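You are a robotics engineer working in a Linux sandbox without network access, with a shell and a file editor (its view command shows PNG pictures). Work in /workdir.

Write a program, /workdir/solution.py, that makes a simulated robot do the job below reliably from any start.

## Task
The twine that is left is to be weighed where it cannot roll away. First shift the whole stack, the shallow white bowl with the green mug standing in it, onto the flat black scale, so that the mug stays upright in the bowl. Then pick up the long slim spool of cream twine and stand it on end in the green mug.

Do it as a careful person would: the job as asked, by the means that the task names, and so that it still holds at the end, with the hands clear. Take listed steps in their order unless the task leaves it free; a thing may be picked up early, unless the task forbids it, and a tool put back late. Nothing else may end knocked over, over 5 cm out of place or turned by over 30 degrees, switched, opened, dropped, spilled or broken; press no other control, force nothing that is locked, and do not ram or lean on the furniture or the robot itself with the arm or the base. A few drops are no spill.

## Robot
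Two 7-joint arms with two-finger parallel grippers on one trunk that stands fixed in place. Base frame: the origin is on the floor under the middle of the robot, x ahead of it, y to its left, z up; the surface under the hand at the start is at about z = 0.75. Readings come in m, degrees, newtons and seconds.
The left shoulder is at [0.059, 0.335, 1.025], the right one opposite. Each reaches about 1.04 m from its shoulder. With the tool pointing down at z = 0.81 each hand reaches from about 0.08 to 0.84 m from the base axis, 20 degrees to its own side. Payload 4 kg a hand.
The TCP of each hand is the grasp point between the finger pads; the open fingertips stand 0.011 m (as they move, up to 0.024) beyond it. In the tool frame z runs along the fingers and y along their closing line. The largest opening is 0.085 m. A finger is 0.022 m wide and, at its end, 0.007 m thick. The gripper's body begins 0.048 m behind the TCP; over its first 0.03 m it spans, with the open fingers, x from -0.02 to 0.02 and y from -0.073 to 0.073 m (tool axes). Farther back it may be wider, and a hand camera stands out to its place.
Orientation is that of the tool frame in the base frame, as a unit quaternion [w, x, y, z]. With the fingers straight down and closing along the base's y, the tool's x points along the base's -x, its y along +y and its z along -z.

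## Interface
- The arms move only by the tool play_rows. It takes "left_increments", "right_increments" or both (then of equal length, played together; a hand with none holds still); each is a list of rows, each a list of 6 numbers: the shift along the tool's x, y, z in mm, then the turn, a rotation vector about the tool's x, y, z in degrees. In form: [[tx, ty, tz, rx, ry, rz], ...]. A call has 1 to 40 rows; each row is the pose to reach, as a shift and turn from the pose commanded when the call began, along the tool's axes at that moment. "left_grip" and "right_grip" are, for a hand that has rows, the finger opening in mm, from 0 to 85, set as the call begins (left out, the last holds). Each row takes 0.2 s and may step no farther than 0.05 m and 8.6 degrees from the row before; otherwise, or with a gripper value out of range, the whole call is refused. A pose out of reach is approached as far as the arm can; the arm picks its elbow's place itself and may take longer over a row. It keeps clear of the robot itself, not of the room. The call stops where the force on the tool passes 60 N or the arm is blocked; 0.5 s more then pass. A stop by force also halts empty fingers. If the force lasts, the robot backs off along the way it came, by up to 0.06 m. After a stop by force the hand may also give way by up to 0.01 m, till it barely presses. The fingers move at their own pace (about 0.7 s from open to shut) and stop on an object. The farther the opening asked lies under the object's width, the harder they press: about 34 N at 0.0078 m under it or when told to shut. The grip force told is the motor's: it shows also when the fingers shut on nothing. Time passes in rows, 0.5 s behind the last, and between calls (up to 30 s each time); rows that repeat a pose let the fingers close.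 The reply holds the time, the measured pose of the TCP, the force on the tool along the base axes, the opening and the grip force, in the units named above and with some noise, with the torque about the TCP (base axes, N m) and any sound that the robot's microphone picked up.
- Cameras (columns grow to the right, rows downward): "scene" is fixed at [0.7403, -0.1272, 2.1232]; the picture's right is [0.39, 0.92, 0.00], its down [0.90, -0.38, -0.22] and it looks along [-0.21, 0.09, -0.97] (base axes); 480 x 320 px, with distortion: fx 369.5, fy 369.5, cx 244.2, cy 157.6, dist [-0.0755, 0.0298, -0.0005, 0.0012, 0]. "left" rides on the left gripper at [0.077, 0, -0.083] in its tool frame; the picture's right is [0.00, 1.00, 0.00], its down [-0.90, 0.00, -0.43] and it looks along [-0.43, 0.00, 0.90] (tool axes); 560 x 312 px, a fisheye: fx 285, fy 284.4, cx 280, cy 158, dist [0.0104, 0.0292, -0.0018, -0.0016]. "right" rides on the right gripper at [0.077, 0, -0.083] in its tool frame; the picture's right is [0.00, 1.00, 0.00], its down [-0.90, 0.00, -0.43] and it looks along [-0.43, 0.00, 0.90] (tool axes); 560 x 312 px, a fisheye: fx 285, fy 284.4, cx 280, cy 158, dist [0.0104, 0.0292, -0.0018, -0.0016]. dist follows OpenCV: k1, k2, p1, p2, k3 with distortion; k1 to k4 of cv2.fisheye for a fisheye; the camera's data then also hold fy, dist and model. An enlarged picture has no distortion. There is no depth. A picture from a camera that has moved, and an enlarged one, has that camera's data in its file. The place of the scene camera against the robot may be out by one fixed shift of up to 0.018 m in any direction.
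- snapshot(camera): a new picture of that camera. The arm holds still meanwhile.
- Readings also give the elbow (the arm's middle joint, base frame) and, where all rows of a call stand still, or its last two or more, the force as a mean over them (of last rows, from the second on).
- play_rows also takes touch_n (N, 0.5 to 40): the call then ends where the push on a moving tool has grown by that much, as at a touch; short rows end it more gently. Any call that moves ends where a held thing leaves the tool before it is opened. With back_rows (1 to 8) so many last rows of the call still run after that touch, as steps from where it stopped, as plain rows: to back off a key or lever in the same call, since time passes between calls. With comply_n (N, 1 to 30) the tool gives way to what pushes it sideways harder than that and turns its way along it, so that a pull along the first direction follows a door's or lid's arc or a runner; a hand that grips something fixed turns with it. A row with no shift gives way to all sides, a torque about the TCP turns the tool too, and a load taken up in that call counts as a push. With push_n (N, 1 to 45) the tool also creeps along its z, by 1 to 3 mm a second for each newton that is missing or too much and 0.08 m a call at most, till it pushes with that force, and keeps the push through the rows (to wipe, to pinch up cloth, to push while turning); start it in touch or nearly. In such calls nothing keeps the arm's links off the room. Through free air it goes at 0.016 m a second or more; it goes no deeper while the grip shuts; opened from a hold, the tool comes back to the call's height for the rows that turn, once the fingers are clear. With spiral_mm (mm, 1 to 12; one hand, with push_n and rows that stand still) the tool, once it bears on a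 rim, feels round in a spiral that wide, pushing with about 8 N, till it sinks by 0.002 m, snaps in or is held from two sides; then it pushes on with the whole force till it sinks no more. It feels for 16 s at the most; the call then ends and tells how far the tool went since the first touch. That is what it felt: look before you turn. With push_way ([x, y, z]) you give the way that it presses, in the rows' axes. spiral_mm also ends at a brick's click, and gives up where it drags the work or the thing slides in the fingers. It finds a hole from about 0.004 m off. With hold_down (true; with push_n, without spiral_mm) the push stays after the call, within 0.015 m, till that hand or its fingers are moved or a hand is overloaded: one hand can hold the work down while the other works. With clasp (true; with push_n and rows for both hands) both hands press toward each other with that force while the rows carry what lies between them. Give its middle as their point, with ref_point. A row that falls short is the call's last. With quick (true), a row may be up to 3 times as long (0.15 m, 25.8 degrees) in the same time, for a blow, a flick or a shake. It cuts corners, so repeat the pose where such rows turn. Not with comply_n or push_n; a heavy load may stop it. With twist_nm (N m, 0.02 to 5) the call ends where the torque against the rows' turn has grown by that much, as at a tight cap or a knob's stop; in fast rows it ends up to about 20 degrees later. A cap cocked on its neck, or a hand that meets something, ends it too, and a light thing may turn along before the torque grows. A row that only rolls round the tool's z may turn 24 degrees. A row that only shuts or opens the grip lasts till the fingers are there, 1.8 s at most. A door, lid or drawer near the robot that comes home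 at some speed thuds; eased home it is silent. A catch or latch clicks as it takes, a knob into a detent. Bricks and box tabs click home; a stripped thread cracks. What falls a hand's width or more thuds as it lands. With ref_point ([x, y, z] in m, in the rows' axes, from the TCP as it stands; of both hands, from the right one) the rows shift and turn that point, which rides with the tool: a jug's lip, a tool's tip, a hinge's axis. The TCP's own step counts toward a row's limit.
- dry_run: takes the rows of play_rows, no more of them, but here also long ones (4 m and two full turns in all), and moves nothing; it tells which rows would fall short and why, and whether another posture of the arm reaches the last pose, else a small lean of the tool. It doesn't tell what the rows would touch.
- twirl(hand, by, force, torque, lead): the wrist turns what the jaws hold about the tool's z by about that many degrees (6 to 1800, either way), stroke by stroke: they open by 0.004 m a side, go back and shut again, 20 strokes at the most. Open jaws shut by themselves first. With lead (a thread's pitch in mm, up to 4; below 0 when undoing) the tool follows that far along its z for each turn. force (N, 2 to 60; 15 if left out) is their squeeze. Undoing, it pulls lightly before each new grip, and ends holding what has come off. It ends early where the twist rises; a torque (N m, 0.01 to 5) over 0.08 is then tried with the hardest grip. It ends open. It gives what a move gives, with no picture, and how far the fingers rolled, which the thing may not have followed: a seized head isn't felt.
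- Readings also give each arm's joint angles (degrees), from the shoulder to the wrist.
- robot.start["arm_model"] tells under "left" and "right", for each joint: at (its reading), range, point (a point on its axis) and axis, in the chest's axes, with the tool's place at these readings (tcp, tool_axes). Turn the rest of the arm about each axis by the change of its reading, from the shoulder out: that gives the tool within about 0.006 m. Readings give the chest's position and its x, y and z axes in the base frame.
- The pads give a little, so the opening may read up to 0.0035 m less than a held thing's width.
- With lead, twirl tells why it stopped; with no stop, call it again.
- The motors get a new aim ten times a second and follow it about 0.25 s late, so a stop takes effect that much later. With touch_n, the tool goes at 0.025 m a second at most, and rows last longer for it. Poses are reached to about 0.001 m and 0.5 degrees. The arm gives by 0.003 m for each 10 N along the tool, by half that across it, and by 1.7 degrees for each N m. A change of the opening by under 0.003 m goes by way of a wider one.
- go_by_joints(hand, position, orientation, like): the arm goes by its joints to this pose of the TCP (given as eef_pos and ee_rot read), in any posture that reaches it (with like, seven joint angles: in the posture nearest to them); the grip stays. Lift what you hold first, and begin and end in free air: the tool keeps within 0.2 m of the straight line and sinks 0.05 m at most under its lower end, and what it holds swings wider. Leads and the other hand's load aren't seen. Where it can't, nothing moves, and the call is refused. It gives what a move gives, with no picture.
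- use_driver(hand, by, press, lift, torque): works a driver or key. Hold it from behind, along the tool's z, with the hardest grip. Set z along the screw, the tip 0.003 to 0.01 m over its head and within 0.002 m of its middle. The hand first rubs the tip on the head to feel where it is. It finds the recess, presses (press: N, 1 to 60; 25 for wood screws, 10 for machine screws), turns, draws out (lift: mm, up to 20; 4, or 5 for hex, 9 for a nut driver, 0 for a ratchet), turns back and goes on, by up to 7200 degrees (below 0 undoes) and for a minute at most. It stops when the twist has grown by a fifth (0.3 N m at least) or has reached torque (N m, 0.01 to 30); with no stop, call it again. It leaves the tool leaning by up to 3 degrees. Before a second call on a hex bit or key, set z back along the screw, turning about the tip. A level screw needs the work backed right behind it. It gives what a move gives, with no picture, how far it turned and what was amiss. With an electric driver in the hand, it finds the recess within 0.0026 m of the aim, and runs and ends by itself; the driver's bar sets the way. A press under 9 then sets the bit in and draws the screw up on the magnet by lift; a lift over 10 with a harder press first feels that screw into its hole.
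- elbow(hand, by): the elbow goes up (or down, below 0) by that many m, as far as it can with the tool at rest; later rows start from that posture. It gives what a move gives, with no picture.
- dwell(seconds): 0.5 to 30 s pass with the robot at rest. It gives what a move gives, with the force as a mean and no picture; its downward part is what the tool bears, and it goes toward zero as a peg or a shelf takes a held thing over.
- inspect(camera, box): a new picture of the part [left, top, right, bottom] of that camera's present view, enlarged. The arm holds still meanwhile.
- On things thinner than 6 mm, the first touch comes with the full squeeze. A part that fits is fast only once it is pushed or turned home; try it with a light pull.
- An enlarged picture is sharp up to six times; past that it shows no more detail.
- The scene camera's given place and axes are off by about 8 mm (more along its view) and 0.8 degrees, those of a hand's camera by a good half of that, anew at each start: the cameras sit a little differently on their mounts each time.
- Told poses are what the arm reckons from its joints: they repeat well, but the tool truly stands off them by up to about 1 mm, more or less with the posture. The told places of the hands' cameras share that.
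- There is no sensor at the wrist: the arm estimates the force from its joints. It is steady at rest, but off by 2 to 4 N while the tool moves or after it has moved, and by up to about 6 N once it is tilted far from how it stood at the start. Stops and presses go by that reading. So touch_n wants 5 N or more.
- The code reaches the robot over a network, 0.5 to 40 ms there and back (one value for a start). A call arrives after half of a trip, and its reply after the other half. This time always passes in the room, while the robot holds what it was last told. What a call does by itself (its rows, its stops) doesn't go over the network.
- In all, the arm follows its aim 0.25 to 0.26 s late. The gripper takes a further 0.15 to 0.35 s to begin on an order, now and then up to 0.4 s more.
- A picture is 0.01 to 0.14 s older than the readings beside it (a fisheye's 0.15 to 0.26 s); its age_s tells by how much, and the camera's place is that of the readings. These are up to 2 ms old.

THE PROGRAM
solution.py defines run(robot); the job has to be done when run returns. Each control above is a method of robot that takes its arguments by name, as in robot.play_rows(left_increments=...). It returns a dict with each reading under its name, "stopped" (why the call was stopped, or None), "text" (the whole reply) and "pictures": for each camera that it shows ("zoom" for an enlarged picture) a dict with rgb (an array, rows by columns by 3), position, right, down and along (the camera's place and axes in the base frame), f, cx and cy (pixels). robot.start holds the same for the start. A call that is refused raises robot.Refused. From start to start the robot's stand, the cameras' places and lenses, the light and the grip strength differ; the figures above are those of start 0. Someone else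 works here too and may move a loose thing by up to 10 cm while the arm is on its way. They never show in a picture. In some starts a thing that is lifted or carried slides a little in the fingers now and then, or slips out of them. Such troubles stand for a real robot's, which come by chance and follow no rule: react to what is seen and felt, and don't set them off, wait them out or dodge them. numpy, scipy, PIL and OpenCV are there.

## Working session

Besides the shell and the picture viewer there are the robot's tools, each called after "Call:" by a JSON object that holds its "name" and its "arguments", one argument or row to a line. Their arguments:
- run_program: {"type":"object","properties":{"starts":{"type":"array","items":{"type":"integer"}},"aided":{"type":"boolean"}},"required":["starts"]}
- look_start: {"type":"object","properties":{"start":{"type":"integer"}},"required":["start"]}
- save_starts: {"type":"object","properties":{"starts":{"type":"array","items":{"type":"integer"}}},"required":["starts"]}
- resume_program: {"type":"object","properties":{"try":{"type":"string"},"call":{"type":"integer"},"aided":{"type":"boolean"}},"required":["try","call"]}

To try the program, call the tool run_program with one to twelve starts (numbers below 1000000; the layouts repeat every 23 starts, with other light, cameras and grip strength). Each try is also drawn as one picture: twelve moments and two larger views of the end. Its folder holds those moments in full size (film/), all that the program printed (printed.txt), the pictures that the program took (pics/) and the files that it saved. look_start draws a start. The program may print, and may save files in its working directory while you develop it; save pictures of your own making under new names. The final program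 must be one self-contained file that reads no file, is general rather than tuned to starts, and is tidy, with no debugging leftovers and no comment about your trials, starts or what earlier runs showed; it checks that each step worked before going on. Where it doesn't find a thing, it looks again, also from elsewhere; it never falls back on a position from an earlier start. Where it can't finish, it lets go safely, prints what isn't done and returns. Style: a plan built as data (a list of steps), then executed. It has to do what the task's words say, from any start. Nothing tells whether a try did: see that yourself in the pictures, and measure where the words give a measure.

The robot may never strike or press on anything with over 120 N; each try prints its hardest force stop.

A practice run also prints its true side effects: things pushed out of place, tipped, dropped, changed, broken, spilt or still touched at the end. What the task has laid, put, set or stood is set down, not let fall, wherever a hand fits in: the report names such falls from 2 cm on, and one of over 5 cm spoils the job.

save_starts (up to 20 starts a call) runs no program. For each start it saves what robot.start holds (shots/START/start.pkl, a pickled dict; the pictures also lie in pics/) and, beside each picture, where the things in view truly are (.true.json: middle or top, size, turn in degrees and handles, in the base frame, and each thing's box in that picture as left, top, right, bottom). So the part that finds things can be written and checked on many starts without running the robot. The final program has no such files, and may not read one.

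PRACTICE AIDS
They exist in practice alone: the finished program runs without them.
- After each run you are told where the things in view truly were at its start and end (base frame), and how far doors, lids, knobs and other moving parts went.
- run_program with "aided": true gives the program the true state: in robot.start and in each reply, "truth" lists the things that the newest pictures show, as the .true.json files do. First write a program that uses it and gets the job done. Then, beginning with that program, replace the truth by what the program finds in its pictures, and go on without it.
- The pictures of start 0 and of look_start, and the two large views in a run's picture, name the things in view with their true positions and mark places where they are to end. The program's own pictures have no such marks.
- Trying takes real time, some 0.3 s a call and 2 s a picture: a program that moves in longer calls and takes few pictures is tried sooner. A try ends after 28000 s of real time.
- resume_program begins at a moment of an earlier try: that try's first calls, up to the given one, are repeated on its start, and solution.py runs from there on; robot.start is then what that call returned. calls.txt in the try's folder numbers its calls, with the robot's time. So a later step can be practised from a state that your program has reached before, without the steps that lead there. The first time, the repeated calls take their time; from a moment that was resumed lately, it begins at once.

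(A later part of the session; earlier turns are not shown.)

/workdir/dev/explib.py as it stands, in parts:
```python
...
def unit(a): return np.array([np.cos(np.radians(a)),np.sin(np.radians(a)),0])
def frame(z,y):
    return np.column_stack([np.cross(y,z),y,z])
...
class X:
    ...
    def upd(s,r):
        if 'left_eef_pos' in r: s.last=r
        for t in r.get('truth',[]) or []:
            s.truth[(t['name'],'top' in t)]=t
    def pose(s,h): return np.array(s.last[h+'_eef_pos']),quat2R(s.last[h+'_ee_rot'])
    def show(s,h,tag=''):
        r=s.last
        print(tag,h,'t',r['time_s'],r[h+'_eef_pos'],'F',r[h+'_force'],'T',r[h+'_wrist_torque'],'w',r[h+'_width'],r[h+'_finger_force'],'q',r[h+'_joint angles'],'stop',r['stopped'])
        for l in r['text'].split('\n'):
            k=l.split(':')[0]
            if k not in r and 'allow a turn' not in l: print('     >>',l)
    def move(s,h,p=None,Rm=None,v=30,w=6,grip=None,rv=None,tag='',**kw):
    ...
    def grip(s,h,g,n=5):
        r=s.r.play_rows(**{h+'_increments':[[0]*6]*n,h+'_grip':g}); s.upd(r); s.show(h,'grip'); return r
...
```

View /workdir/dev/g.png

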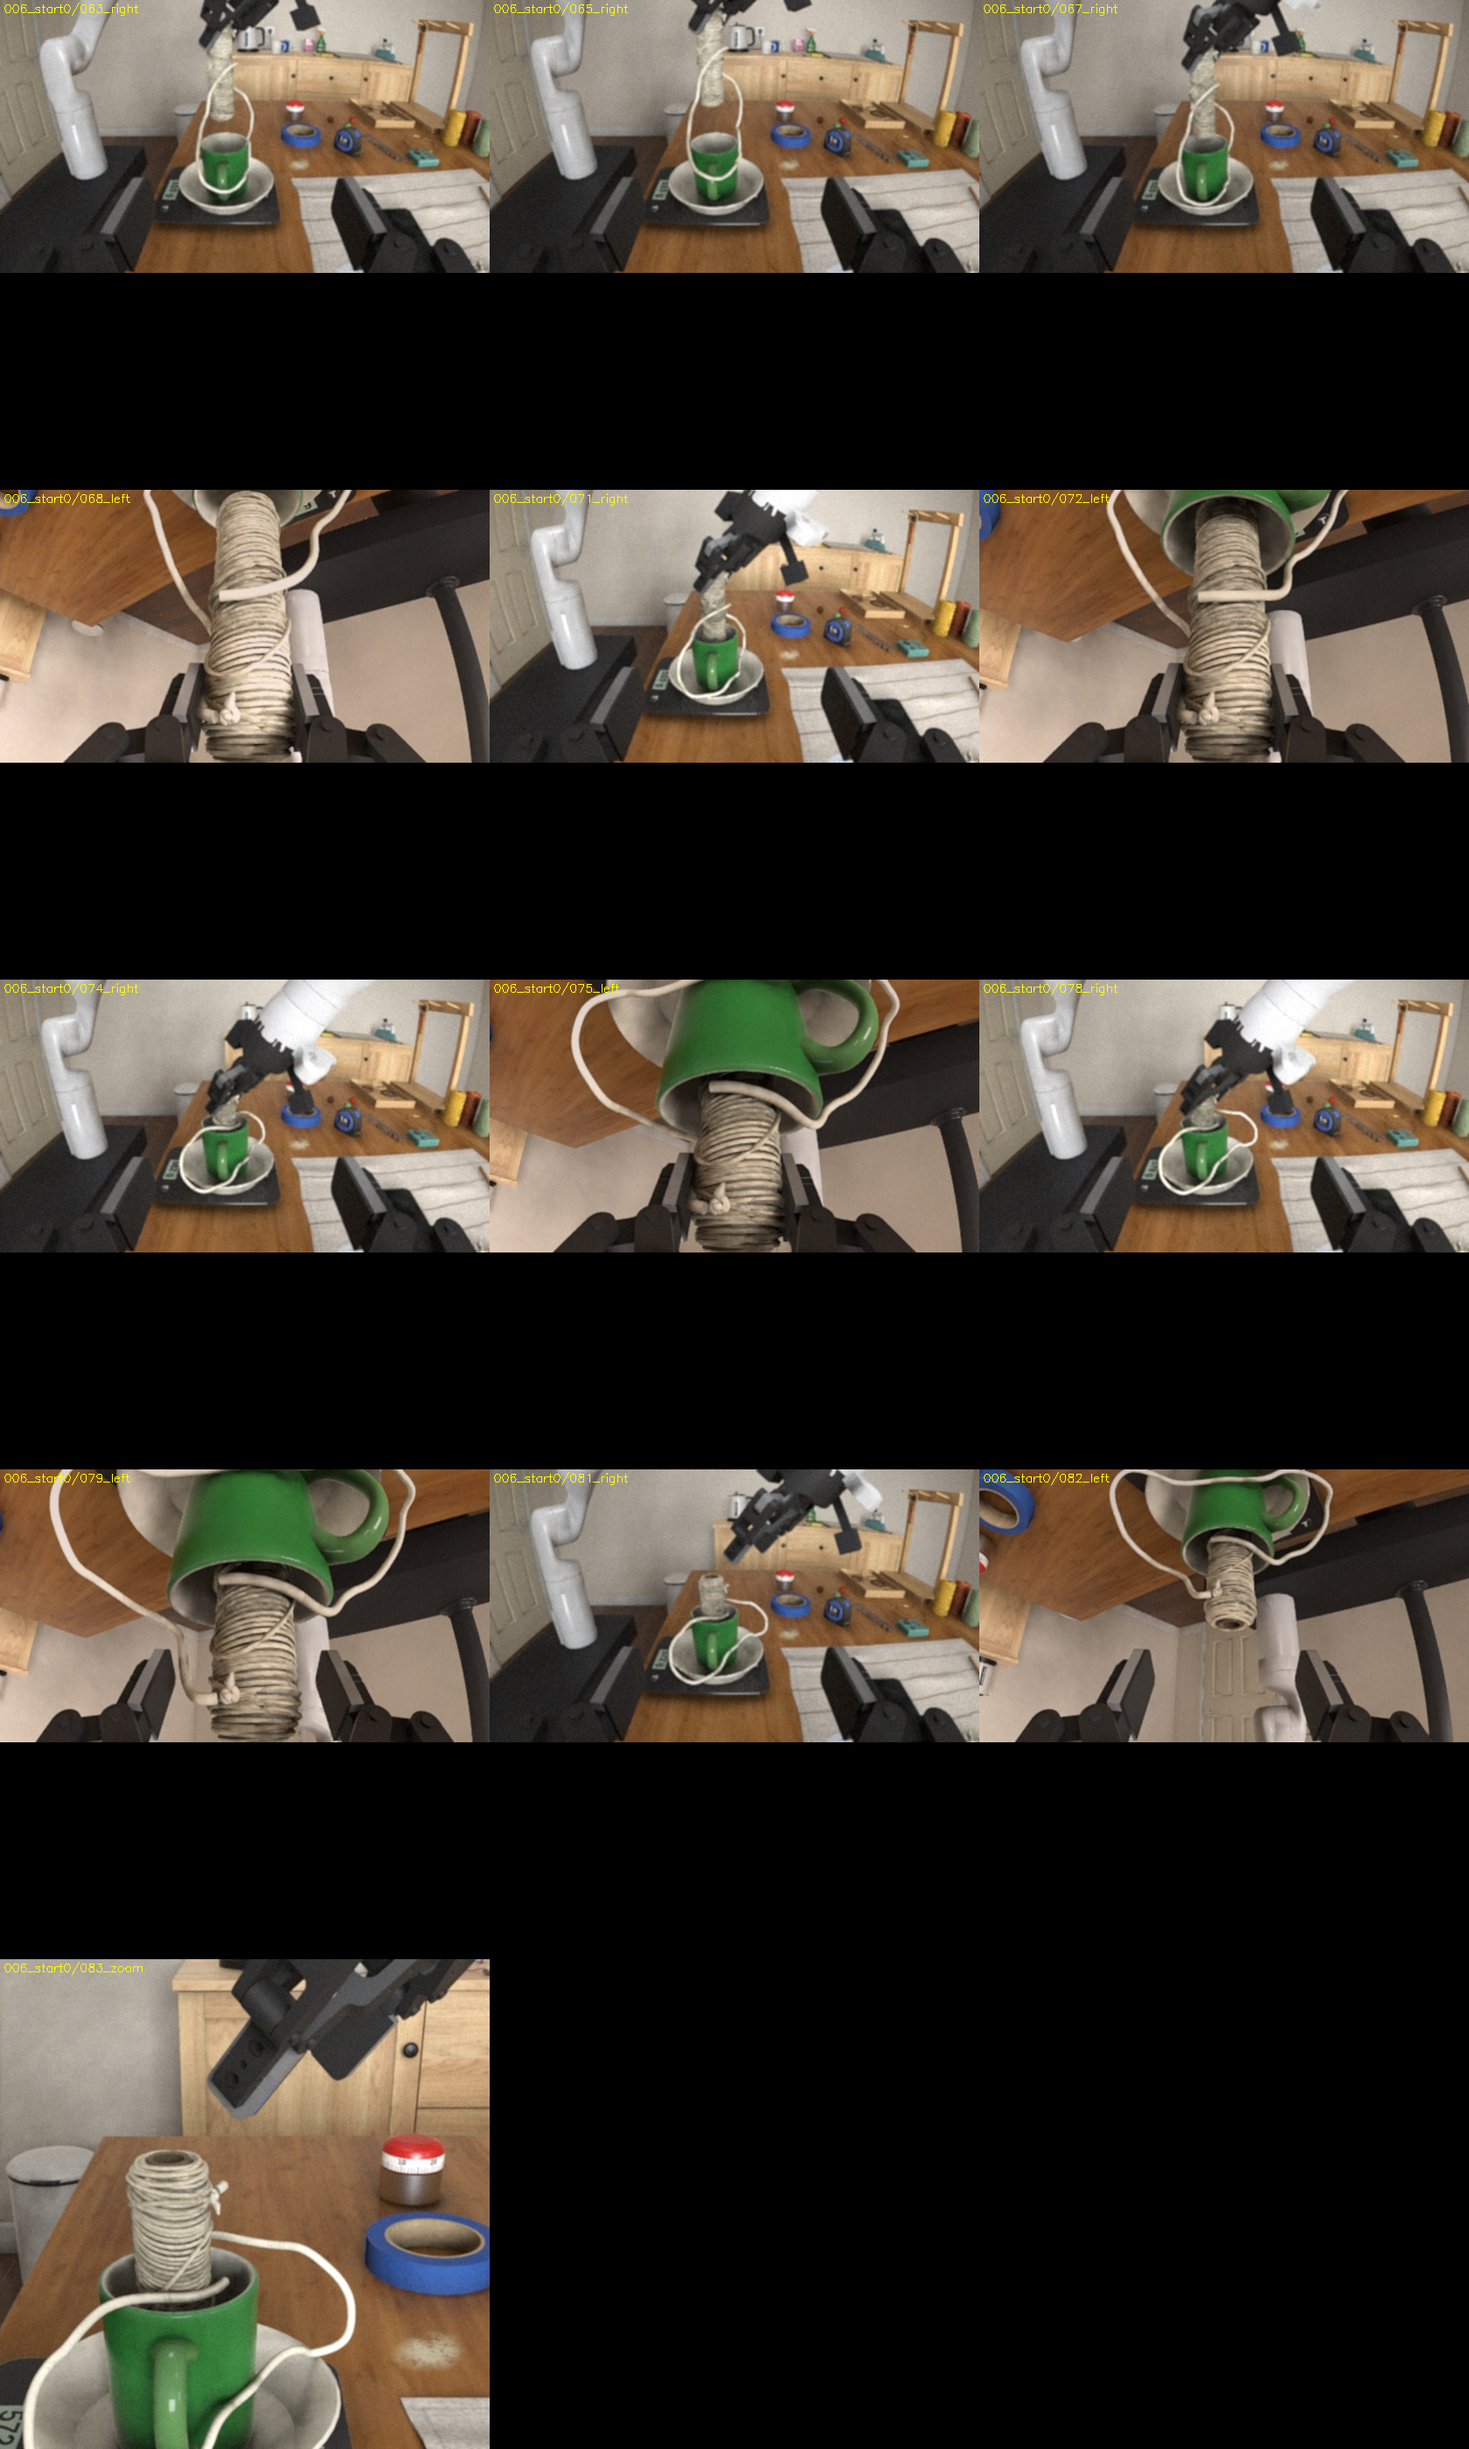

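```bash
cd /workdir; cat > dev/e4.py <<'E'
import time
CAM=np.array([0.077,0,-0.083]); CA=np.degrees(np.arctan2(0.4315,0.9022))
def pitched(az,t):
    a=unit(az); t=np.radians(t)
    z=a*np.sin(t)-K*np.cos(t); xx=a*np.cos(t)+K*np.sin(t)
    return frame(z,np.cross(z,xx))
def viewpose(target,az,dist,slant=0,up=8):
    # camera at dist from target, line of sight slanted from vertical toward az; target 'up' degrees above picture centre
    los=unit(az)*np.sin(np.radians(slant))-K*np.cos(np.radians(slant))
    Rm=pitched(az,slant+CA-up)
    return np.array(target)-los*dist-Rm@CAM,Rm
def project(pic,P):
    d=np.array(P)-pic['position']; v=np.array([d@pic['right'],d@pic['down'],d@pic['along']])
    if pic.get('model')=='fisheye':
        r=np.hypot(v[0],v[1]); th=np.arctan2(r,v[2]); k=th/max(r,1e-9)
    else: k=1/v[2]
    return np.array([pic['cx']+pic['f']*v[0]*k,pic['cy']+pic['f']*v[1]*k])
def run(robot):
    x=X(robot); log=[]
    def T(n,top=False): return x.truth[(n,top)]
    def keep(tag,r):
        for c,p in r['pictures'].items():
            log.append(dict(tag=tag,cam=c,pic=p,truth=r.get('truth'),state={k:v for k,v in x.last.items() if k not in('pictures','text','truth','arm_model')}))
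        print('  pic',tag,[(t['name'],t['centre'],t.get('yaw'),t.get('tilt')) for t in r.get('truth',[]) if t['name'] in('bead dish','mug','twine spool','cord scale') and 'centre' in t])
        return list(r['pictures'].values())[0]
    def snap(tag,c): return keep(tag,x.snap(c))
    def zoom(tag,c,box): return keep(tag,x.zoom(c,[int(b) for b in box]))
    def az(h,p): return np.degrees(np.arctan2(p[1]-(0.335 if h=='left' else -0.335),p[0]-0.059))
    def joints(h,p,Rm,**kw):
        q=R.from_matrix(Rm).as_quat()
        r=robot.go_by_joints(hand=h,position=list(p),orientation=[q[3],q[0],q[1],q[2]],**kw); x.upd(r); x.show(h,'joints')
    try:
        x.move('right',[0.42,-0.45,1.12])
        x.move('right',rv=np.array([0,0,180.]),w=8)
        x.move('left',rv=np.array([0,0,-160.]),w=8)
        x.move('left',*viewpose([0.45,0.0,0.75],-30,0.5))
        snap('over','left'); snap('scene','scene')
        s=np.array(T('cord scale')['centre'])
        x.move('left',*viewpose(s,-20,0.34)); snap('scale','left')
        b=np.array(T('bead dish')['centre'])
        x.move('left',*viewpose(b,-45,0.33)); snap('bowl','left')
        u=unit(90); t=np.radians(33)
        z=-u*np.sin(t)-K*np.cos(t); y=-(u*np.cos(t)-K*np.sin(t))
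        Rg=frame(z,y)
        for k in range(3):
            b=np.array(T('bead dish')['centre'])
            g=np.array([b[0],b[1],0.783])+u*0.081-z*0.002
            x.move('left',g-z*0.12,Rg,grip=26); snap('bowl_pre','left')
            if np.linalg.norm(b-T('bead dish')['centre'])>0.003: continue
            x.move('left',g-z*0.035,Rg); snap('bowl_near','left')
            if np.linalg.norm(b-T('bead dish')['centre'])>0.003: x.move('left',g-z*0.12); continue
            break
        x.move('left',g,Rg,v=8,touch_n=6)
        x.grip('left',0); snap('bowl_held','left')
        x.move('left',g+K*0.03,Rg,v=6); snap('bowl_up','left')
        pan=np.array(T('cord scale pan',True)['top'])
        d=np.array([pan[0]-b[0],pan[1]-b[1],0])
        x.move('left',g+K*0.03+d/2,Rg,v=20); snap('bowl_half','left')
        x.move('right',*viewpose(pan,50,0.45,35)); snap('scale_obs','right')
        pan=np.array(T('cord scale pan',True)['top']); bb=np.array(T('bead dish')['centre'])
        d=np.array([pan[0]-bb[0],pan[1]-bb[1],0])
        x.move('left',x.pose('left')[0]+d,Rg,v=20); snap('bowl_over','left'); snap('over_obs','right')
        x.move('left',x.pose('left')[0]-K*0.02,Rg,v=2,touch_n=5)
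        x.grip('left',26)
        x.move('left',x.pose('left')[0]-z*0.12,Rg,v=15); snap('bowl_left','left')
        x.move('right',[0.42,-0.35,1.12],pitched(20,20))
        x.move('left',x.pose('left')[0]+K*0.1,grip=85)
        b=np.array(T('bead dish')['centre'])
        x.move('left',*viewpose(b,-20,0.33)); snap('stack','left')
        x.move('left',*viewpose([0.75,0,0.75],-25,0.45)); p=snap('far','left')
        zoom('far_zoom','left',[160,0,400,240])
        for k in range(3):
            sp=T('twine spool'); c=np.array(sp['centre']); ya=(sp['yaw']-90+110)%180-110; a=unit(ya)
            x.move('left',*viewpose(c,ya,0.28,0)); snap('spool','left'); zoom('spool_zoom','left',[170,8,390,228])
            if np.linalg.norm(c-T('twine spool')['centre'])>0.003: continue
            Rs=pitched(ya,50); zs=Rs[:,2]; g=c-a*0.052+K*0.005
            x.move('left',g-zs*0.12,Rs,grip=64); snap('spool_pre','left'); zoom('spool_pre_zoom','left',[170,0,390,220])
            if np.linalg.norm(c-T('twine spool')['centre'])>0.003: continue
            x.move('left',g-zs*0.045,Rs); snap('spool_near','left')
            if np.linalg.norm(c-T('twine spool')['centre'])>0.003: continue
            break
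        x.move('left',g,Rs,v=8,touch_n=6)
        x.grip('left',0); snap('spool_held','left')
        x.move('left',g+K*0.06,Rs,v=10); snap('spool_up','left')
        x.move('left',g+K*0.24-a*0.05,Rs,v=20); snap('spool_high','left')
        m=np.array(T('mug',True)['top'])
        Rv=pitched(ya,-40)
        x.move('left',[m[0]+0.13,m[1],1.04],pitched(ya,5),v=20)
        x.move('left',[m[0]+0.13,m[1],1.04],R.from_euler('z',0-ya+20,degrees=True).as_matrix()@Rv,v=20); snap('spool_vert','left')
        Rv=x.pose('left')[1]
        x.move('right',*viewpose([m[0]+0.05,m[1],0.93],90,0.36,70,0)); snap('hang_obs','right'); zoom('hang_zoom','right',[170,10,390,230])
        for k in range(2):
            m=np.array(T('mug',True)['top']); c=np.array(T('twine spool')['centre'])
            x.move('left',x.pose('left')[0]+np.array([m[0],m[1],0.965])-c,Rv,v=15); snap('above','left'); snap('above_obs','right'); 
        zoom('above_zoom','right',[170,30,390,250])
        x.move('left',x.pose('left')[0]-K*0.125,Rv,v=6,touch_n=5); snap('in','left')
        x.grip('left',70)
        x.move('left',x.pose('left')[0]-Rv[:,2]*0.1,Rv,v=10); snap('done','left'); snap('done_obs','right'); zoom('done_zoom','right',[170,50,390,270])
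    finally:
        pickle.dump(log,open('log.pkl','wb'))
E
cat dev/explib.py dev/e4.py > solution.py
```

```text
(no output)
```

Call:
{"name": "run_program", "arguments": {
  "starts": [1],
  "aided": true
}}

```text
start 1: the program ran to its end; ended at 116 s after 72 calls; force stops 0; side effects: none; picture: runs/007_start1/film.png
truly, at the start (base frame, m): bead dish middle [0.42, -0.2, 0.767], turned -90.0 degrees; cord scale pan top [0.418, 0.13, 0.768], turned -90.0 degrees; twine spool middle [0.836, -0.07, 0.77], turned 56.0 degrees; mug top [0.42, -0.2, 0.762], turned -90.0 degrees; cord scale middle [0.4, 0.13, 0.759], turned -90.0 degrees; mug middle [0.42, -0.218, 0.802], turned -90.0 degrees; cord scale tare button middle [0.314, 0.075, 0.769], slid to -0.0 (shut 0.0, open 0.002); knot guide leaflet middle [0.622, -0.09, 0.751], its own corners [[0.654, -0.034, 0.751], [0.58, -0.041, 0.752], [0.591, -0.145, 0.751], [0.664, -0.138, 0.751]], 100% lying open; lesson leaflet middle [0.634, -0.082, 0.752], its own corners [[0.662, -0.025, 0.752], [0.589, -0.036, 0.752], [0.606, -0.14, 0.752], [0.679, -0.128, 0.752]], 100% lying open; green note middle [0.611, -0.121, 0.752], its own corners [[0.626, -0.089, 0.752], [0.579, -0.107, 0.752], [0.597, -0.154, 0.752], [0.644, -0.136, 0.752]], 100% lying open; mobile phone middle [0.715, -0.009, 0.756], turned -96.0 degrees; hanger cord middle [0.75, -0.171, 0.764]; tape measure middle [0.72, 0.31, 0.783], turned -60.0 degrees; masking tape middle [0.61, 0.39, 0.762], turned -90.0 degrees
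truly, at the end (base frame, m): bead dish middle [0.418, 0.129, 0.785], turned -91.0 degrees; cord scale pan top [0.418, 0.13, 0.768], turned -90.0 degrees; twine spool middle [0.412, 0.127, 0.855], turned 5.0 degrees; mug top [0.423, 0.129, 0.78], turned -91.0 degrees; plaited cord middle [0.433, 0.113, 0.829]; mug middle [0.422, 0.111, 0.82], turned -91.0 degrees; cord scale middle [0.4, 0.13, 0.759], turned -90.0 degrees; green note middle [0.611, -0.121, 0.752], its own corners [[0.626, -0.089, 0.752], [0.579, -0.107, 0.752], [0.597, -0.154, 0.752], [0.644, -0.136, 0.752]], 100% lying open; cord scale tare button middle [0.314, 0.075, 0.769], slid to -0.0 (shut 0.0, open 0.002); knot guide leaflet middle [0.622, -0.09, 0.751], its own corners [[0.654, -0.034, 0.751], [0.58, -0.041, 0.752], [0.591, -0.145, 0.751], [0.664, -0.138, 0.751]], 100% lying open; lesson leaflet middle [0.634, -0.082, 0.752], its own corners [[0.662, -0.025, 0.752], [0.589, -0.036, 0.752], [0.606, -0.14, 0.752], [0.679, -0.128, 0.752]], 100% lying open; mobile phone middle [0.715, -0.009, 0.756], turned -96.0 degrees; hanger cord middle [0.75, -0.171, 0.764]; masking tape middle [0.61, 0.39, 0.762], turned -90.0 degrees; tape measure middle [0.72, 0.31, 0.783], turned -60.0 degrees; tassel middle [0.793, -0.123, 0.764], turned -90.0 degrees
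truly, parts that move: cord scale tare button slides from 0 (shut) to 2 (open) mm: -0 at the start, -0 to -0 on the way, -0 at the end; dial turns from 0 (shut) to 355 (open) degrees: 0 at the start, 0 to 0 on the way, 0 at the end; phone side button slides from 0 (shut) to 1 (open) mm: -0 at the start, -0 to -0 on the way, -0 at the end; row counter reset key slides from 0 (shut) to 2 (open) mm: -0 at the start, -0 to -0 on the way, -0 at the end; row counter plus key slides from 0 (shut) to 2 (open) mm: -0 at the start, -0 to -0 on the way, -0 at the end
('twine spool', [0.419, 0.128, 0.966], 0.0, 164), ('mug', [0.418, 0.111, 0.82], -91.0, 0), ('cord scale', [0.4, 0.13, 0.759], -90.0, 0)]
  pic above_obs [('bead dish', [0.418, 0.129, 0.785], -91.0, 0), ('twine spool', [0.419, 0.128, 0.966], 0.0, 164), ('mug', [0.418, 0.111, 0.82], -91.0, 0), ('cord scale', [0.4, 0.13, 0.759], -90.0, 0)]
 left t 104.0 [0.4062, 0.135, 1.0174] F [-1.8, 0.1, -2.3] T [-0.08, -0.15, 0.09] w 0.0395 28.3 q [3.3, 32.0, -26.5, 77.7, -3.1, 92.9, -30.0] stop None
  pic above [('bead dish', [0.418, 0.129, 0.785], -91.0, 0), ('twine spool', [0.418, 0.13, 0.964], 0.0, 164), ('mug', [0.418, 0.111, 0.82], -91.0, 0), ('cord scale', [0.4, 0.13, 0.759], -90.0, 0)]
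  pic above_obs [('bead dish', [0.418, 0.129, 0.785], -91.0, 0), ('twine spool', [0.418, 0.13, 0.964], 0.0, 164), ('mug', [0.418, 0.111, 0.82], -91.0, 0), ('cord scale', [0.4, 0.13, 0.759], -90.0, 0)]
  pic above_zoom [('bead dish', [0.418, 0.129, 0.785], -91.0, 0), ('twine spool', [0.418, 0.13, 0.964], 0.0, 164), ('mug', [0.418, 0.111, 0.82], -91.0, 0), ('cord scale', [0.4, 0.13, 0.759], -90.0, 0)]
 left t 110.4 [0.4051, 0.1349, 0.9078] F [-1.3, -0.4, -0.5] T [0.04, -0.18, 0.07] w 0.0395 29.4 q [4.2, 38.6, -24.5, 88.2, -1.1, 76.3, -27.8] stop stopped in row 27 (left hand): the force on the tool changed by as much as was asked; the commanded pose now lies on the row's line, as far along as the tool got
  pic in [('bead dish', [0.418, 0.129, 0.785], -91.0, 0), ('twine spool', [0.418, 0.13, 0.855], -1.0, 164), ('mug', [0.422, 0.111, 0.82], -91.0, 0), ('cord scale', [0.4, 0.13, 0.759], -90.0, 0)]
grip left t 112.6 [0.4051, 0.1349, 0.9078] F [-0.9, -1.0, -1.1] T [0.06, -0.13, 0.0] w 0.0707 0.0 q [4.2, 38.6, -24.5, 88.2, -1.1, 76.3, -27.8] stop None
 left t 116.3 [0.4479, 0.1443, 0.9977] F [-0.7, 0.1, -0.7] T [-0.14, -0.12, -0.05] w 0.0707 0.0 q [3.9, 37.5, -23.8, 71.3, -1.6, 94.3, -27.4] stop None
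  pic done [('bead dish', [0.418, 0.129, 0.785], -91.0, 0), ('twine spool', [0.412, 0.127, 0.855], 5.0, 160), ('mug', [0.422, 0.111, 0.82], -91.0, 0), ('cord scale', [0.4, 0.13, 0.759], -90.0, 0)]
  pic done_obs [('bead dish', [0.418, 0.129, 0.785], -91.0, 0), ('twine spool', [0.412, 0.127, 0.855], 5.0, 160), ('mug', [0.422, 0.111, 0.82], -91.0, 0), ('cord scale', [0.4, 0.13, 0.759], -90.0, 0)]
  pic done_zoom [('bead dish', [0.418, 0.129, 0.785], -91.0, 0), ('twine spool', [0.412, 0.127, 0.855], 5.0, 160), ('mug', [0.422, 0.111, 0.82], -91.0, 0), ('cord scale', [0.4, 0.13, 0.759], -90.0, 0)]
```

```bash
cd /workdir; ls runs/007*; cut -c1-260 runs/007*/printed.txt
```

```text
calls.txt
film
film.png
log.pkl
pics
printed.txt
solution.py
 right t 2.5 [0.4199, -0.4497, 1.1193] F [0.3, 0.8, -0.3] T [-0.19, 0.14, -0.23] w 0.0851 0.0 q [-70.6, 32.4, -91.2, 81.6, 32.6, 97.6, 164.0] stop None
 right t 9.9 [0.42, -0.4498, 1.1196] F [-1.0, 0.2, 0.0] T [0.08, -0.12, -0.12] w 0.0851 0.0 q [-52.1, 12.8, -43.1, 82.0, 8.7, 88.7, 9.7] stop None
 left t 16.4 [0.4543, 0.0727, 1.0298] F [-0.1, -0.3, -1.6] T [-0.12, -0.14, 0.06] w 0.0851 0.0 q [43.7, 23.3, 16.4, 80.5, -6.6, 77.3, -7.2] stop None
 left t 18.4 [0.4068, 0.0247, 1.1474] F [-0.1, 0.1, -1.3] T [-0.08, -0.16, -0.15] w 0.0851 0.1 q [54.0, 7.4, 11.7, 82.6, 2.6, 72.9, -13.1] stop None
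  pic over [('bead dish', [0.42, -0.2, 0.767], -90.0, 0), ('twine spool', [0.836, -0.07, 0.77], 56.0, 90), ('cord scale', [0.4, 0.13, 0.759], -90.0, 0), ('mug', [0.42, -0.218, 0.802], -90.0, 0)]
  pic scene [('bead dish', [0.42, -0.2, 0.767], -90.0, 0), ('twine spool', [0.836, -0.07, 0.77], 56.0, 90), ('cord scale', [0.4, 0.13, 0.759], -90.0, 0), ('mug', [0.42, -0.218, 0.802], -90.0, 0)]
 left t 21.2 [0.3549, 0.1461, 0.9963] F [0.1, -0.7, -1.5] T [0.11, -0.23, 0.22] w 0.0851 0.0 q [49.1, -2.8, 12.9, 122.0, 7.5, 44.0, -20.8] stop None
  pic scale [('bead dish', [0.42, -0.2, 0.767], -90.0, 0), ('twine spool', [0.836, -0.07, 0.77], 56.0, 90), ('cord scale', [0.4, 0.13, 0.759], -90.0, 0), ('mug', [0.42, -0.218, 0.802], -90.0, 0)]
 left t 25.0 [0.3853, -0.1661, 0.995] F [0.8, 1.2, -1.6] T [-0.3, -0.01, 0.07] w 0.0851 0.1 q [61.1, 29.1, 3.5, 79.9, 3.2, 54.0, -14.8] stop None
  pic bowl [('bead dish', [0.42, -0.2, 0.767], -90.0, 0), ('twine spool', [0.836, -0.07, 0.77], 56.0, 90), ('mug', [0.42, -0.218, 0.802], -90.0, 0), ('cord scale', [0.4, 0.13, 0.759], -90.0, 0)]
 left t 28.4 [0.4205, -0.0523, 0.8844] F [0.2, 0.1, -1.0] T [-0.18, -0.14, 0.06] w 0.0259 0.1 q [20.4, 32.2, -14.4, 108.6, -44.8, 29.3, 6.2] stop None
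  pic bowl_pre [('bead dish', [0.42, -0.2, 0.767], -90.0, 0), ('twine spool', [0.836, -0.07, 0.77], 56.0, 90), ('mug', [0.42, -0.218, 0.802], -90.0, 0), ('cord scale', [0.4, 0.13, 0.759], -90.0, 0)]
 left t 30.0 [0.4196, -0.0995, 0.8141] F [0.1, -0.6, -0.7] T [0.06, -0.07, 0.13] w 0.0259 0.1 q [23.1, 43.4, -19.1, 106.2, -48.8, 18.2, 10.1] stop None
  pic bowl_near [('bead dish', [0.42, -0.2, 0.767], -90.0, 0), ('twine spool', [0.836, -0.07, 0.77], 56.0, 90), ('mug', [0.42, -0.218, 0.802], -90.0, 0), ('cord scale', [0.4, 0.13, 0.759], -90.0, 0)]
 left t 32.2 [0.4197, -0.1171, 0.7843] F [-0.5, 0.4, -0.6] T [-0.15, -0.16, 0.25] w 0.0259 0.1 q [23.7, 48.4, -21.3, 104.5, -49.8, 14.0, 11.7] stop None
grip left t 34.1 [0.4201, -0.1175, 0.784] F [-1.0, 0.8, -1.6] T [-0.16, -0.1, 0.14] w 0.0059 28.2 q [23.9, 48.4, -21.0, 104.3, -49.7, 14.3, 11.5] stop None
  pic bowl_held [('bead dish', [0.42, -0.2, 0.767], -90.0, 0), ('twine spool', [0.836, -0.07, 0.77], 56.0, 90), ('mug', [0.42, -0.218, 0.802], -90.0, 0), ('cord scale', [0.4, 0.13, 0.759], -90.0, 0)]
 left t 36.3 [0.4195, -0.1178, 0.8147] F [-0.1, 0.3, -7.4] T [0.31, -0.09, 0.0] w 0.0063 28.5 q [26.3, 43.8, -17.3, 104.1, -48.3, 18.8, 7.2] stop None
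  pic bowl_up [('bead dish', [0.42, -0.2, 0.796], -90.0, 1), ('twine spool', [0.836, -0.07, 0.77], 56.0, 90), ('mug', [0.42, -0.219, 0.831], -90.0, 1), ('cord scale', [0.4, 0.13, 0.759], -90.0, 0)]
 left t 39.7 [0.4195, 0.0475, 0.8141] F [-0.3, 0.2, -6.9] T [0.26, -0.23, 0.12] w 0.0063 28.4 q [-0.8, 40.1, -25.5, 119.4, -52.2, 19.6, 31.3] stop None
  pic bowl_half [('bead dish', [0.42, -0.035, 0.795], -90.0, 1), ('twine spool', [0.836, -0.07, 0.77], 56.0, 90), ('mug', [0.419, -0.053, 0.831], -90.0, 1), ('cord scale', [0.4, 0.13, 0.759], -90.0, 0)]
 right t 44.3 [0.2798, -0.0867, 1.0346] F [2.0, -0.7, -0.4] T [0.05, 0.48, -0.27] w 0.0851 0.1 q [-40.5, -41.3, -33.5, 144.9, -73.2, 62.5, 86.4] stop None
  pic scale_obs [('bead dish', [0.42, -0.035, 0.796], -90.0, 1), ('twine spool', [0.836, -0.07, 0.77], 56.0, 90), ('mug', [0.419, -0.054, 0.831], -90.0, 1), ('cord scale', [0.4, 0.13, 0.759], -90.0, 0)]
 left t 47.8 [0.4186, 0.212, 0.8146] F [0.4, -1.1, -6.7] T [0.46, -0.05, -0.05] w 0.0063 28.5 q [-22.9, 38.0, -20.4, 122.0, -40.5, 32.3, 42.9] stop None
  pic bowl_over [('bead dish', [0.418, 0.13, 0.795], -90.0, 1), ('twine spool', [0.836, -0.07, 0.77], 56.0, 90), ('mug', [0.418, 0.111, 0.831], -90.0, 1), ('cord scale', [0.4, 0.13, 0.759], -90.0, 0)]
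  pic over_obs [('bead dish', [0.418, 0.13, 0.795], -90.0, 1), ('twine spool', [0.836, -0.07, 0.77], 56.0, 90), ('mug', [0.418, 0.111, 0.831], -90.0, 1), ('cord scale', [0.4, 0.13, 0.759], -90.0, 0)]
 left t 50.9 [0.4189, 0.2122, 0.8022] F [-0.2, -0.2, -5.0] T [0.27, -0.2, 0.11] w 0.0059 28.2 q [-23.9, 40.5, -21.3, 122.0, -41.2, 30.6, 44.7] stop stopped in row 12 (left hand): the force on the tool changed by as much as was asked; the commanded pose now lie
grip left t 52.8 [0.4188, 0.2122, 0.8023] F [-0.3, -0.7, -1.6] T [0.01, -0.18, 0.21] w 0.0259 0.1 q [-23.5, 40.2, -21.2, 122.2, -41.1, 30.3, 44.4] stop None
 left t 55.7 [0.4185, 0.2774, 0.9027] F [-1.0, 0.6, -1.2] T [-0.16, -0.28, 0.0] w 0.0259 0.1 q [-29.6, 26.2, -15.4, 115.3, -31.8, 53.3, 37.8] stop None
  pic bowl_left [('bead dish', [0.418, 0.129, 0.785], -91.0, 0), ('twine spool', [0.836, -0.07, 0.77], 56.0, 90), ('mug', [0.418, 0.111, 0.82], -91.0, 0), ('cord scale', [0.4, 0.13, 0.759], -90.0, 0)]
 right t 59.5 [0.4212, -0.3501, 1.12] F [-0.3, 0.4, -0.5] T [-0.06, 0.21, -0.34] w 0.0851 0.0 q [-65.5, -7.5, -45.0, 100.8, -19.1, 70.0, 44.5] stop None
 left t 61.1 [0.4188, 0.2771, 1.0031] F [-1.3, -0.3, -3.4] T [-0.27, -0.33, 0.1] w 0.0851 0.1 q [-29.5, 16.1, -14.6, 106.5, -29.4, 69.9, 28.1] stop None
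 left t 63.8 [0.3721, 0.1443, 1.0128] F [0.6, 0.2, -1.3] T [-0.1, 0.1, 0.02] w 0.0851 0.0 q [-1.6, -0.7, -34.8, 116.6, 4.9, 46.9, -16.0] stop None
  pic stack [('bead dish', [0.418, 0.129, 0.785], -91.0, 0), ('twine spool', [0.836, -0.07, 0.77], 56.0, 90), ('mug', [0.418, 0.111, 0.82], -91.0, 0), ('cord scale', [0.4, 0.13, 0.759], -90.0, 0)]
 left t 68.2 [0.7069, 0.0214, 1.0968] F [-0.2, 0.5, -2.2] T [-0.36, -0.17, -0.06] w 0.0851 0.0 q [20.8, 52.1, -27.7, 20.5, 24.6, 91.7, -5.8] stop None
  pic far [('bead dish', [0.418, 0.129, 0.785], -91.0, 0), ('twine spool', [0.836, -0.07, 0.77], 56.0, 90), ('mug', [0.418, 0.111, 0.82], -91.0, 0)]
  pic far_zoom [('bead dish', [0.418, 0.129, 0.785], -91.0, 0), ('twine spool', [0.836, -0.07, 0.77], 56.0, 90), ('mug', [0.418, 0.111, 0.82], -91.0, 0)]
 left t 70.5 [0.753, -0.0131, 1.0131] F [0.5, -0.2, -1.4] T [-0.16, 0.0, 0.05] w 0.0851 0.0 q [25.3, 66.8, -23.6, 2.5, 22.0, 93.0, 3.4] stop None
  pic spool [('bead dish', [0.418, 0.129, 0.785], -91.0, 0), ('twine spool', [0.836, -0.07, 0.77], 56.0, 90)]
  pic spool_zoom [('bead dish', [0.418, 0.129, 0.785], -91.0, 0), ('twine spool', [0.836, -0.07, 0.77], 56.0, 90)]
 left t 73.5 [0.7168, 0.0116, 0.8525] F [1.2, 0.7, -1.9] T [-0.21, -0.16, -0.09] w 0.0644 0.1 q [18.1, 48.3, -6.1, 95.9, 25.8, -14.1, -13.8] stop None
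  pic spool_pre [('bead dish', [0.418, 0.129, 0.785], -91.0, 0), ('twine spool', [0.836, -0.07, 0.77], 56.0, 90)]
  pic spool_pre_zoom [('bead dish', [0.418, 0.129, 0.785], -91.0, 0), ('twine spool', [0.836, -0.07, 0.77], 56.0, 90)]
 left t 74.9 [0.7641, -0.0234, 0.8046] F [0.8, 0.9, -1.7] T [-0.15, -0.08, -0.24] w 0.0644 0.0 q [19.4, 58.4, -6.7, 83.2, 25.7, -11.8, -13.9] stop None
  pic spool_near [('bead dish', [0.418, 0.129, 0.785], -91.0, 0), ('twine spool', [0.836, -0.07, 0.77], 56.0, 90)]
 left t 77.7 [0.7932, -0.0405, 0.7746] F [0.4, 0.4, -0.7] T [-0.07, -0.15, -0.01] w 0.0644 0.0 q [19.8, 64.5, -7.7, 74.2, 26.5, -8.4, -13.7] stop None
grip left t 81.0 [0.7929, -0.0397, 0.7745] F [1.7, 0.9, -0.7] T [0.0, 0.04, -0.32] w 0.0395 28.7 q [19.9, 64.5, -7.6, 74.3, 26.4, -8.4, -13.7] stop stopped in row 5 (left hand): the held thing left the tool; the commanded pose is now the measured one
  pic spool_held [('bead dish', [0.418, 0.129, 0.785], -91.0, 0), ('twine spool', [0.837, -0.071, 0.772], -123.0, 90)]
 left t 82.1 [0.7926, -0.0396, 0.7769] F [1.0, 0.2, -1.2] T [0.11, -0.04, -0.02] w 0.0395 28.6 q [19.8, 64.2, -7.7, 74.4, 26.3, -8.3, -13.6] stop stopped in row 3 (left hand): the held thing left the tool; the commanded pose is now the measured one
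  pic spool_up [('bead dish', [0.418, 0.129, 0.785], -91.0, 0), ('twine spool', [0.837, -0.072, 0.774], -123.0, 90)]
 left t 86.5 [0.7515, -0.0128, 1.015] F [1.2, 0.4, -2.2] T [-0.16, -0.04, -0.3] w 0.0395 29.2 q [8.9, 40.5, -25.2, 78.7, 25.6, 14.9, -8.9] stop None
  pic spool_high [('bead dish', [0.418, 0.129, 0.785], -91.0, 0), ('twine spool', [0.796, -0.044, 1.012], -124.0, 90)]
 left t 90.8 [0.5489, 0.1284, 1.0405] F [0.2, -0.2, -2.4] T [0.02, -0.1, 0.11] w 0.0395 29.4 q [2.6, 31.2, -33.7, 70.8, 16.5, 78.0, -0.4] stop None
 left t 93.8 [0.5472, 0.1285, 1.0392] F [-0.4, -0.1, -1.4] T [-0.06, -0.07, 0.1] w 0.0395 28.8 q [9.5, 53.3, -23.6, 32.0, 2.6, 117.6, -28.5] stop None
  pic spool_vert [('bead dish', [0.418, 0.129, 0.785], -91.0, 0), ('twine spool', [0.559, 0.123, 0.986], 0.0, 165), ('mug', [0.418, 0.111, 0.82], -91.0, 0), ('cord scale', [0.4, 0.13, 0.759], -90.0, 0)]
 right t 99.4 [0.4678, -0.1195, 0.9844] F [2.0, 1.5, 2.3] T [-0.57, 0.45, -0.04] w 0.0851 0.2 q [-42.3, 67.7, -43.8, 110.3, -59.5, 63.4, 154.2] stop None
  pic hang_obs [('bead dish', [0.418, 0.129, 0.785], -91.0, 0), ('twine spool', [0.558, 0.124, 0.986], 0.0, 164), ('mug', [0.418, 0.111, 0.82], -91.0, 0), ('cord scale', [0.4, 0.13, 0.759], -90.0, 0)]
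  pic hang_zoom [('bead dish', [0.418, 0.129, 0.785], -91.0, 0), ('twine spool', [0.558, 0.124, 0.986], 0.0, 164), ('mug', [0.418, 0.111, 0.82], -91.0, 0), ('cord scale', [0.4, 0.13, 0.759], -90.0, 0)]
 left t 103.0 [0.4069, 0.1337, 1.0188] F [-0.3, -0.6, -1.9] T [0.0, -0.13, 0.03] w 0.0395 29.0 q [3.5, 32.1, -26.6, 77.2, -3.1, 93.2, -30.2] stop None
  pic above [('bead dish', [0.418, 0.129, 0.785], -91.0, 0), ('twine spool', [0.419, 0.128, 0.966], 0.0, 164), ('mug', [0.418, 0.111, 0.82], -91.0, 0), ('cord scale', [0.4, 0.13, 0.759], -90.0, 0)]
  pic above_obs [('bead dish', [0.418, 0.129, 0.785], -91.0, 0), ('twine spool', [0.419, 0.128, 0.966], 0.0, 164), ('mug', [0.418, 0.111, 0.82], -91.0, 0), ('cord scale', [0.4, 0.13, 0.759], -90.0, 0)]
 left t 104.0 [0.4062, 0.135, 1.0174] F [-1.8, 0.1, -2.3] T [-0.08, -0.15, 0.09] w 0.0395 28.3 q [3.3, 32.0, -26.5, 77.7, -3.1, 92.9, -30.0] stop None
  pic above [('bead dish', [0.418, 0.129, 0.785], -91.0, 0), ('twine spool', [0.418, 0.13, 0.964], 0.0, 164), ('mug', [0.418, 0.111, 0.82], -91.0, 0), ('cord scale', [0.4, 0.13, 0.759], -90.0, 0)]
  pic above_obs [('bead dish', [0.418, 0.129, 0.785], -91.0, 0), ('twine spool', [0.418, 0.13, 0.964], 0.0, 164), ('mug', [0.418, 0.111, 0.82], -91.0, 0), ('cord scale', [0.4, 0.13, 0.759], -90.0, 0)]
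  pic above_zoom [('bead dish', [0.418, 0.129, 0.785], -91.0, 0), ('twine spool', [0.418, 0.13, 0.964], 0.0, 164), ('mug', [0.418, 0.111, 0.82], -91.0, 0), ('cord scale', [0.4, 0.13, 0.759], -90.0, 0)]
 left t 110.4 [0.4051, 0.1349, 0.9078] F [-1.3, -0.4, -0.5] T [0.04, -0.18, 0.07] w 0.0395 29.4 q [4.2, 38.6, -24.5, 88.2, -1.1, 76.3, -27.8] stop stopped in row 27 (left hand): the force on the tool changed by as much as was asked; the commanded pose now lies
  pic in [('bead dish', [0.418, 0.129, 0.785], -91.0, 0), ('twine spool', [0.418, 0.13, 0.855], -1.0, 164), ('mug', [0.422, 0.111, 0.82], -91.0, 0), ('cord scale', [0.4, 0.13, 0.759], -90.0, 0)]
grip left t 112.6 [0.4051, 0.1349, 0.9078] F [-0.9, -1.0, -1.1] T [0.06, -0.13, 0.0] w 0.0707 0.0 q [4.2, 38.6, -24.5, 88.2, -1.1, 76.3, -27.8] stop None
 left t 116.3 [0.4479, 0.1443, 0.9977] F [-0.7, 0.1, -0.7] T [-0.14, -0.12, -0.05] w 0.0707 0.0 q [3.9, 37.5, -23.8, 71.3, -1.6, 94.3, -27.4] stop None
  pic done [('bead dish', [0.418, 0.129, 0.785], -91.0, 0), ('twine spool', [0.412, 0.127, 0.855], 5.0, 160), ('mug', [0.422, 0.111, 0.82], -91.0, 0), ('cord scale', [0.4, 0.13, 0.759], -90.0, 0)]
  pic done_obs [('bead dish', [0.418, 0.129, 0.785], -91.0, 0), ('twine spool', [0.412, 0.127, 0.855], 5.0, 160), ('mug', [0.422, 0.111, 0.82], -91.0, 0), ('cord scale', [0.4, 0.13, 0.759], -90.0, 0)]
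  pic done_zoom [('bead dish', [0.418, 0.129, 0.785], -91.0, 0), ('twine spool', [0.412, 0.127, 0.855], 5.0, 160), ('mug', [0.422, 0.111, 0.82], -91.0, 0), ('cord scale', [0.4, 0.13, 0.759], -90.0, 0)]
```

```bash
cd /workdir; cat > dev/lg.py <<'E'
import sys,cv2,numpy as np,pickle,glob
# usage: lg.py cols cellwidth tags(comma or all) runs...
cols,W=int(sys.argv[1]),int(sys.argv[2]); tags=sys.argv[3].split(',')
ims=[]
for r in sys.argv[4:]:
    for d in sorted(glob.glob(f'runs/{r}*')):
        for i,e in enumerate(pickle.load(open(d+'/log.pkl','rb'))):
            if tags!=['all'] and e['tag'] not in tags: continue
            im=e['pic']['rgb'][...,::-1]; H=int(W*0.6); k=min(W/im.shape[1],H/im.shape[0])
            im=cv2.resize(im,None,fx=k,fy=k,interpolation=cv2.INTER_AREA); c=np.zeros((H,W,3),np.uint8); c[:im.shape[0],:im.shape[1]]=im[:H,:W]
            cv2.putText(c,f"{d[5:]} {i} {e['tag']}",(3,12),0,0.42,(0,255,255),1); ims.append(c)
while len(ims)%cols: ims.append(ims[0]*0)
cv2.imwrite('dev/g.png',np.vstack([np.hstack(ims[i:i+cols]) for i in range(0,len(ims),cols)]))
E
python3 dev/lg.py 4 420 over,scale,bowl,bowl_pre,bowl_near,bowl_half,scale_obs,bowl_over,over_obs,stack,far,far_zoom,spool,spool_zoom,spool_pre_zoom,spool_near,spool_held,hang_obs,hang_zoom,done 007
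```

```text
(no output)
```

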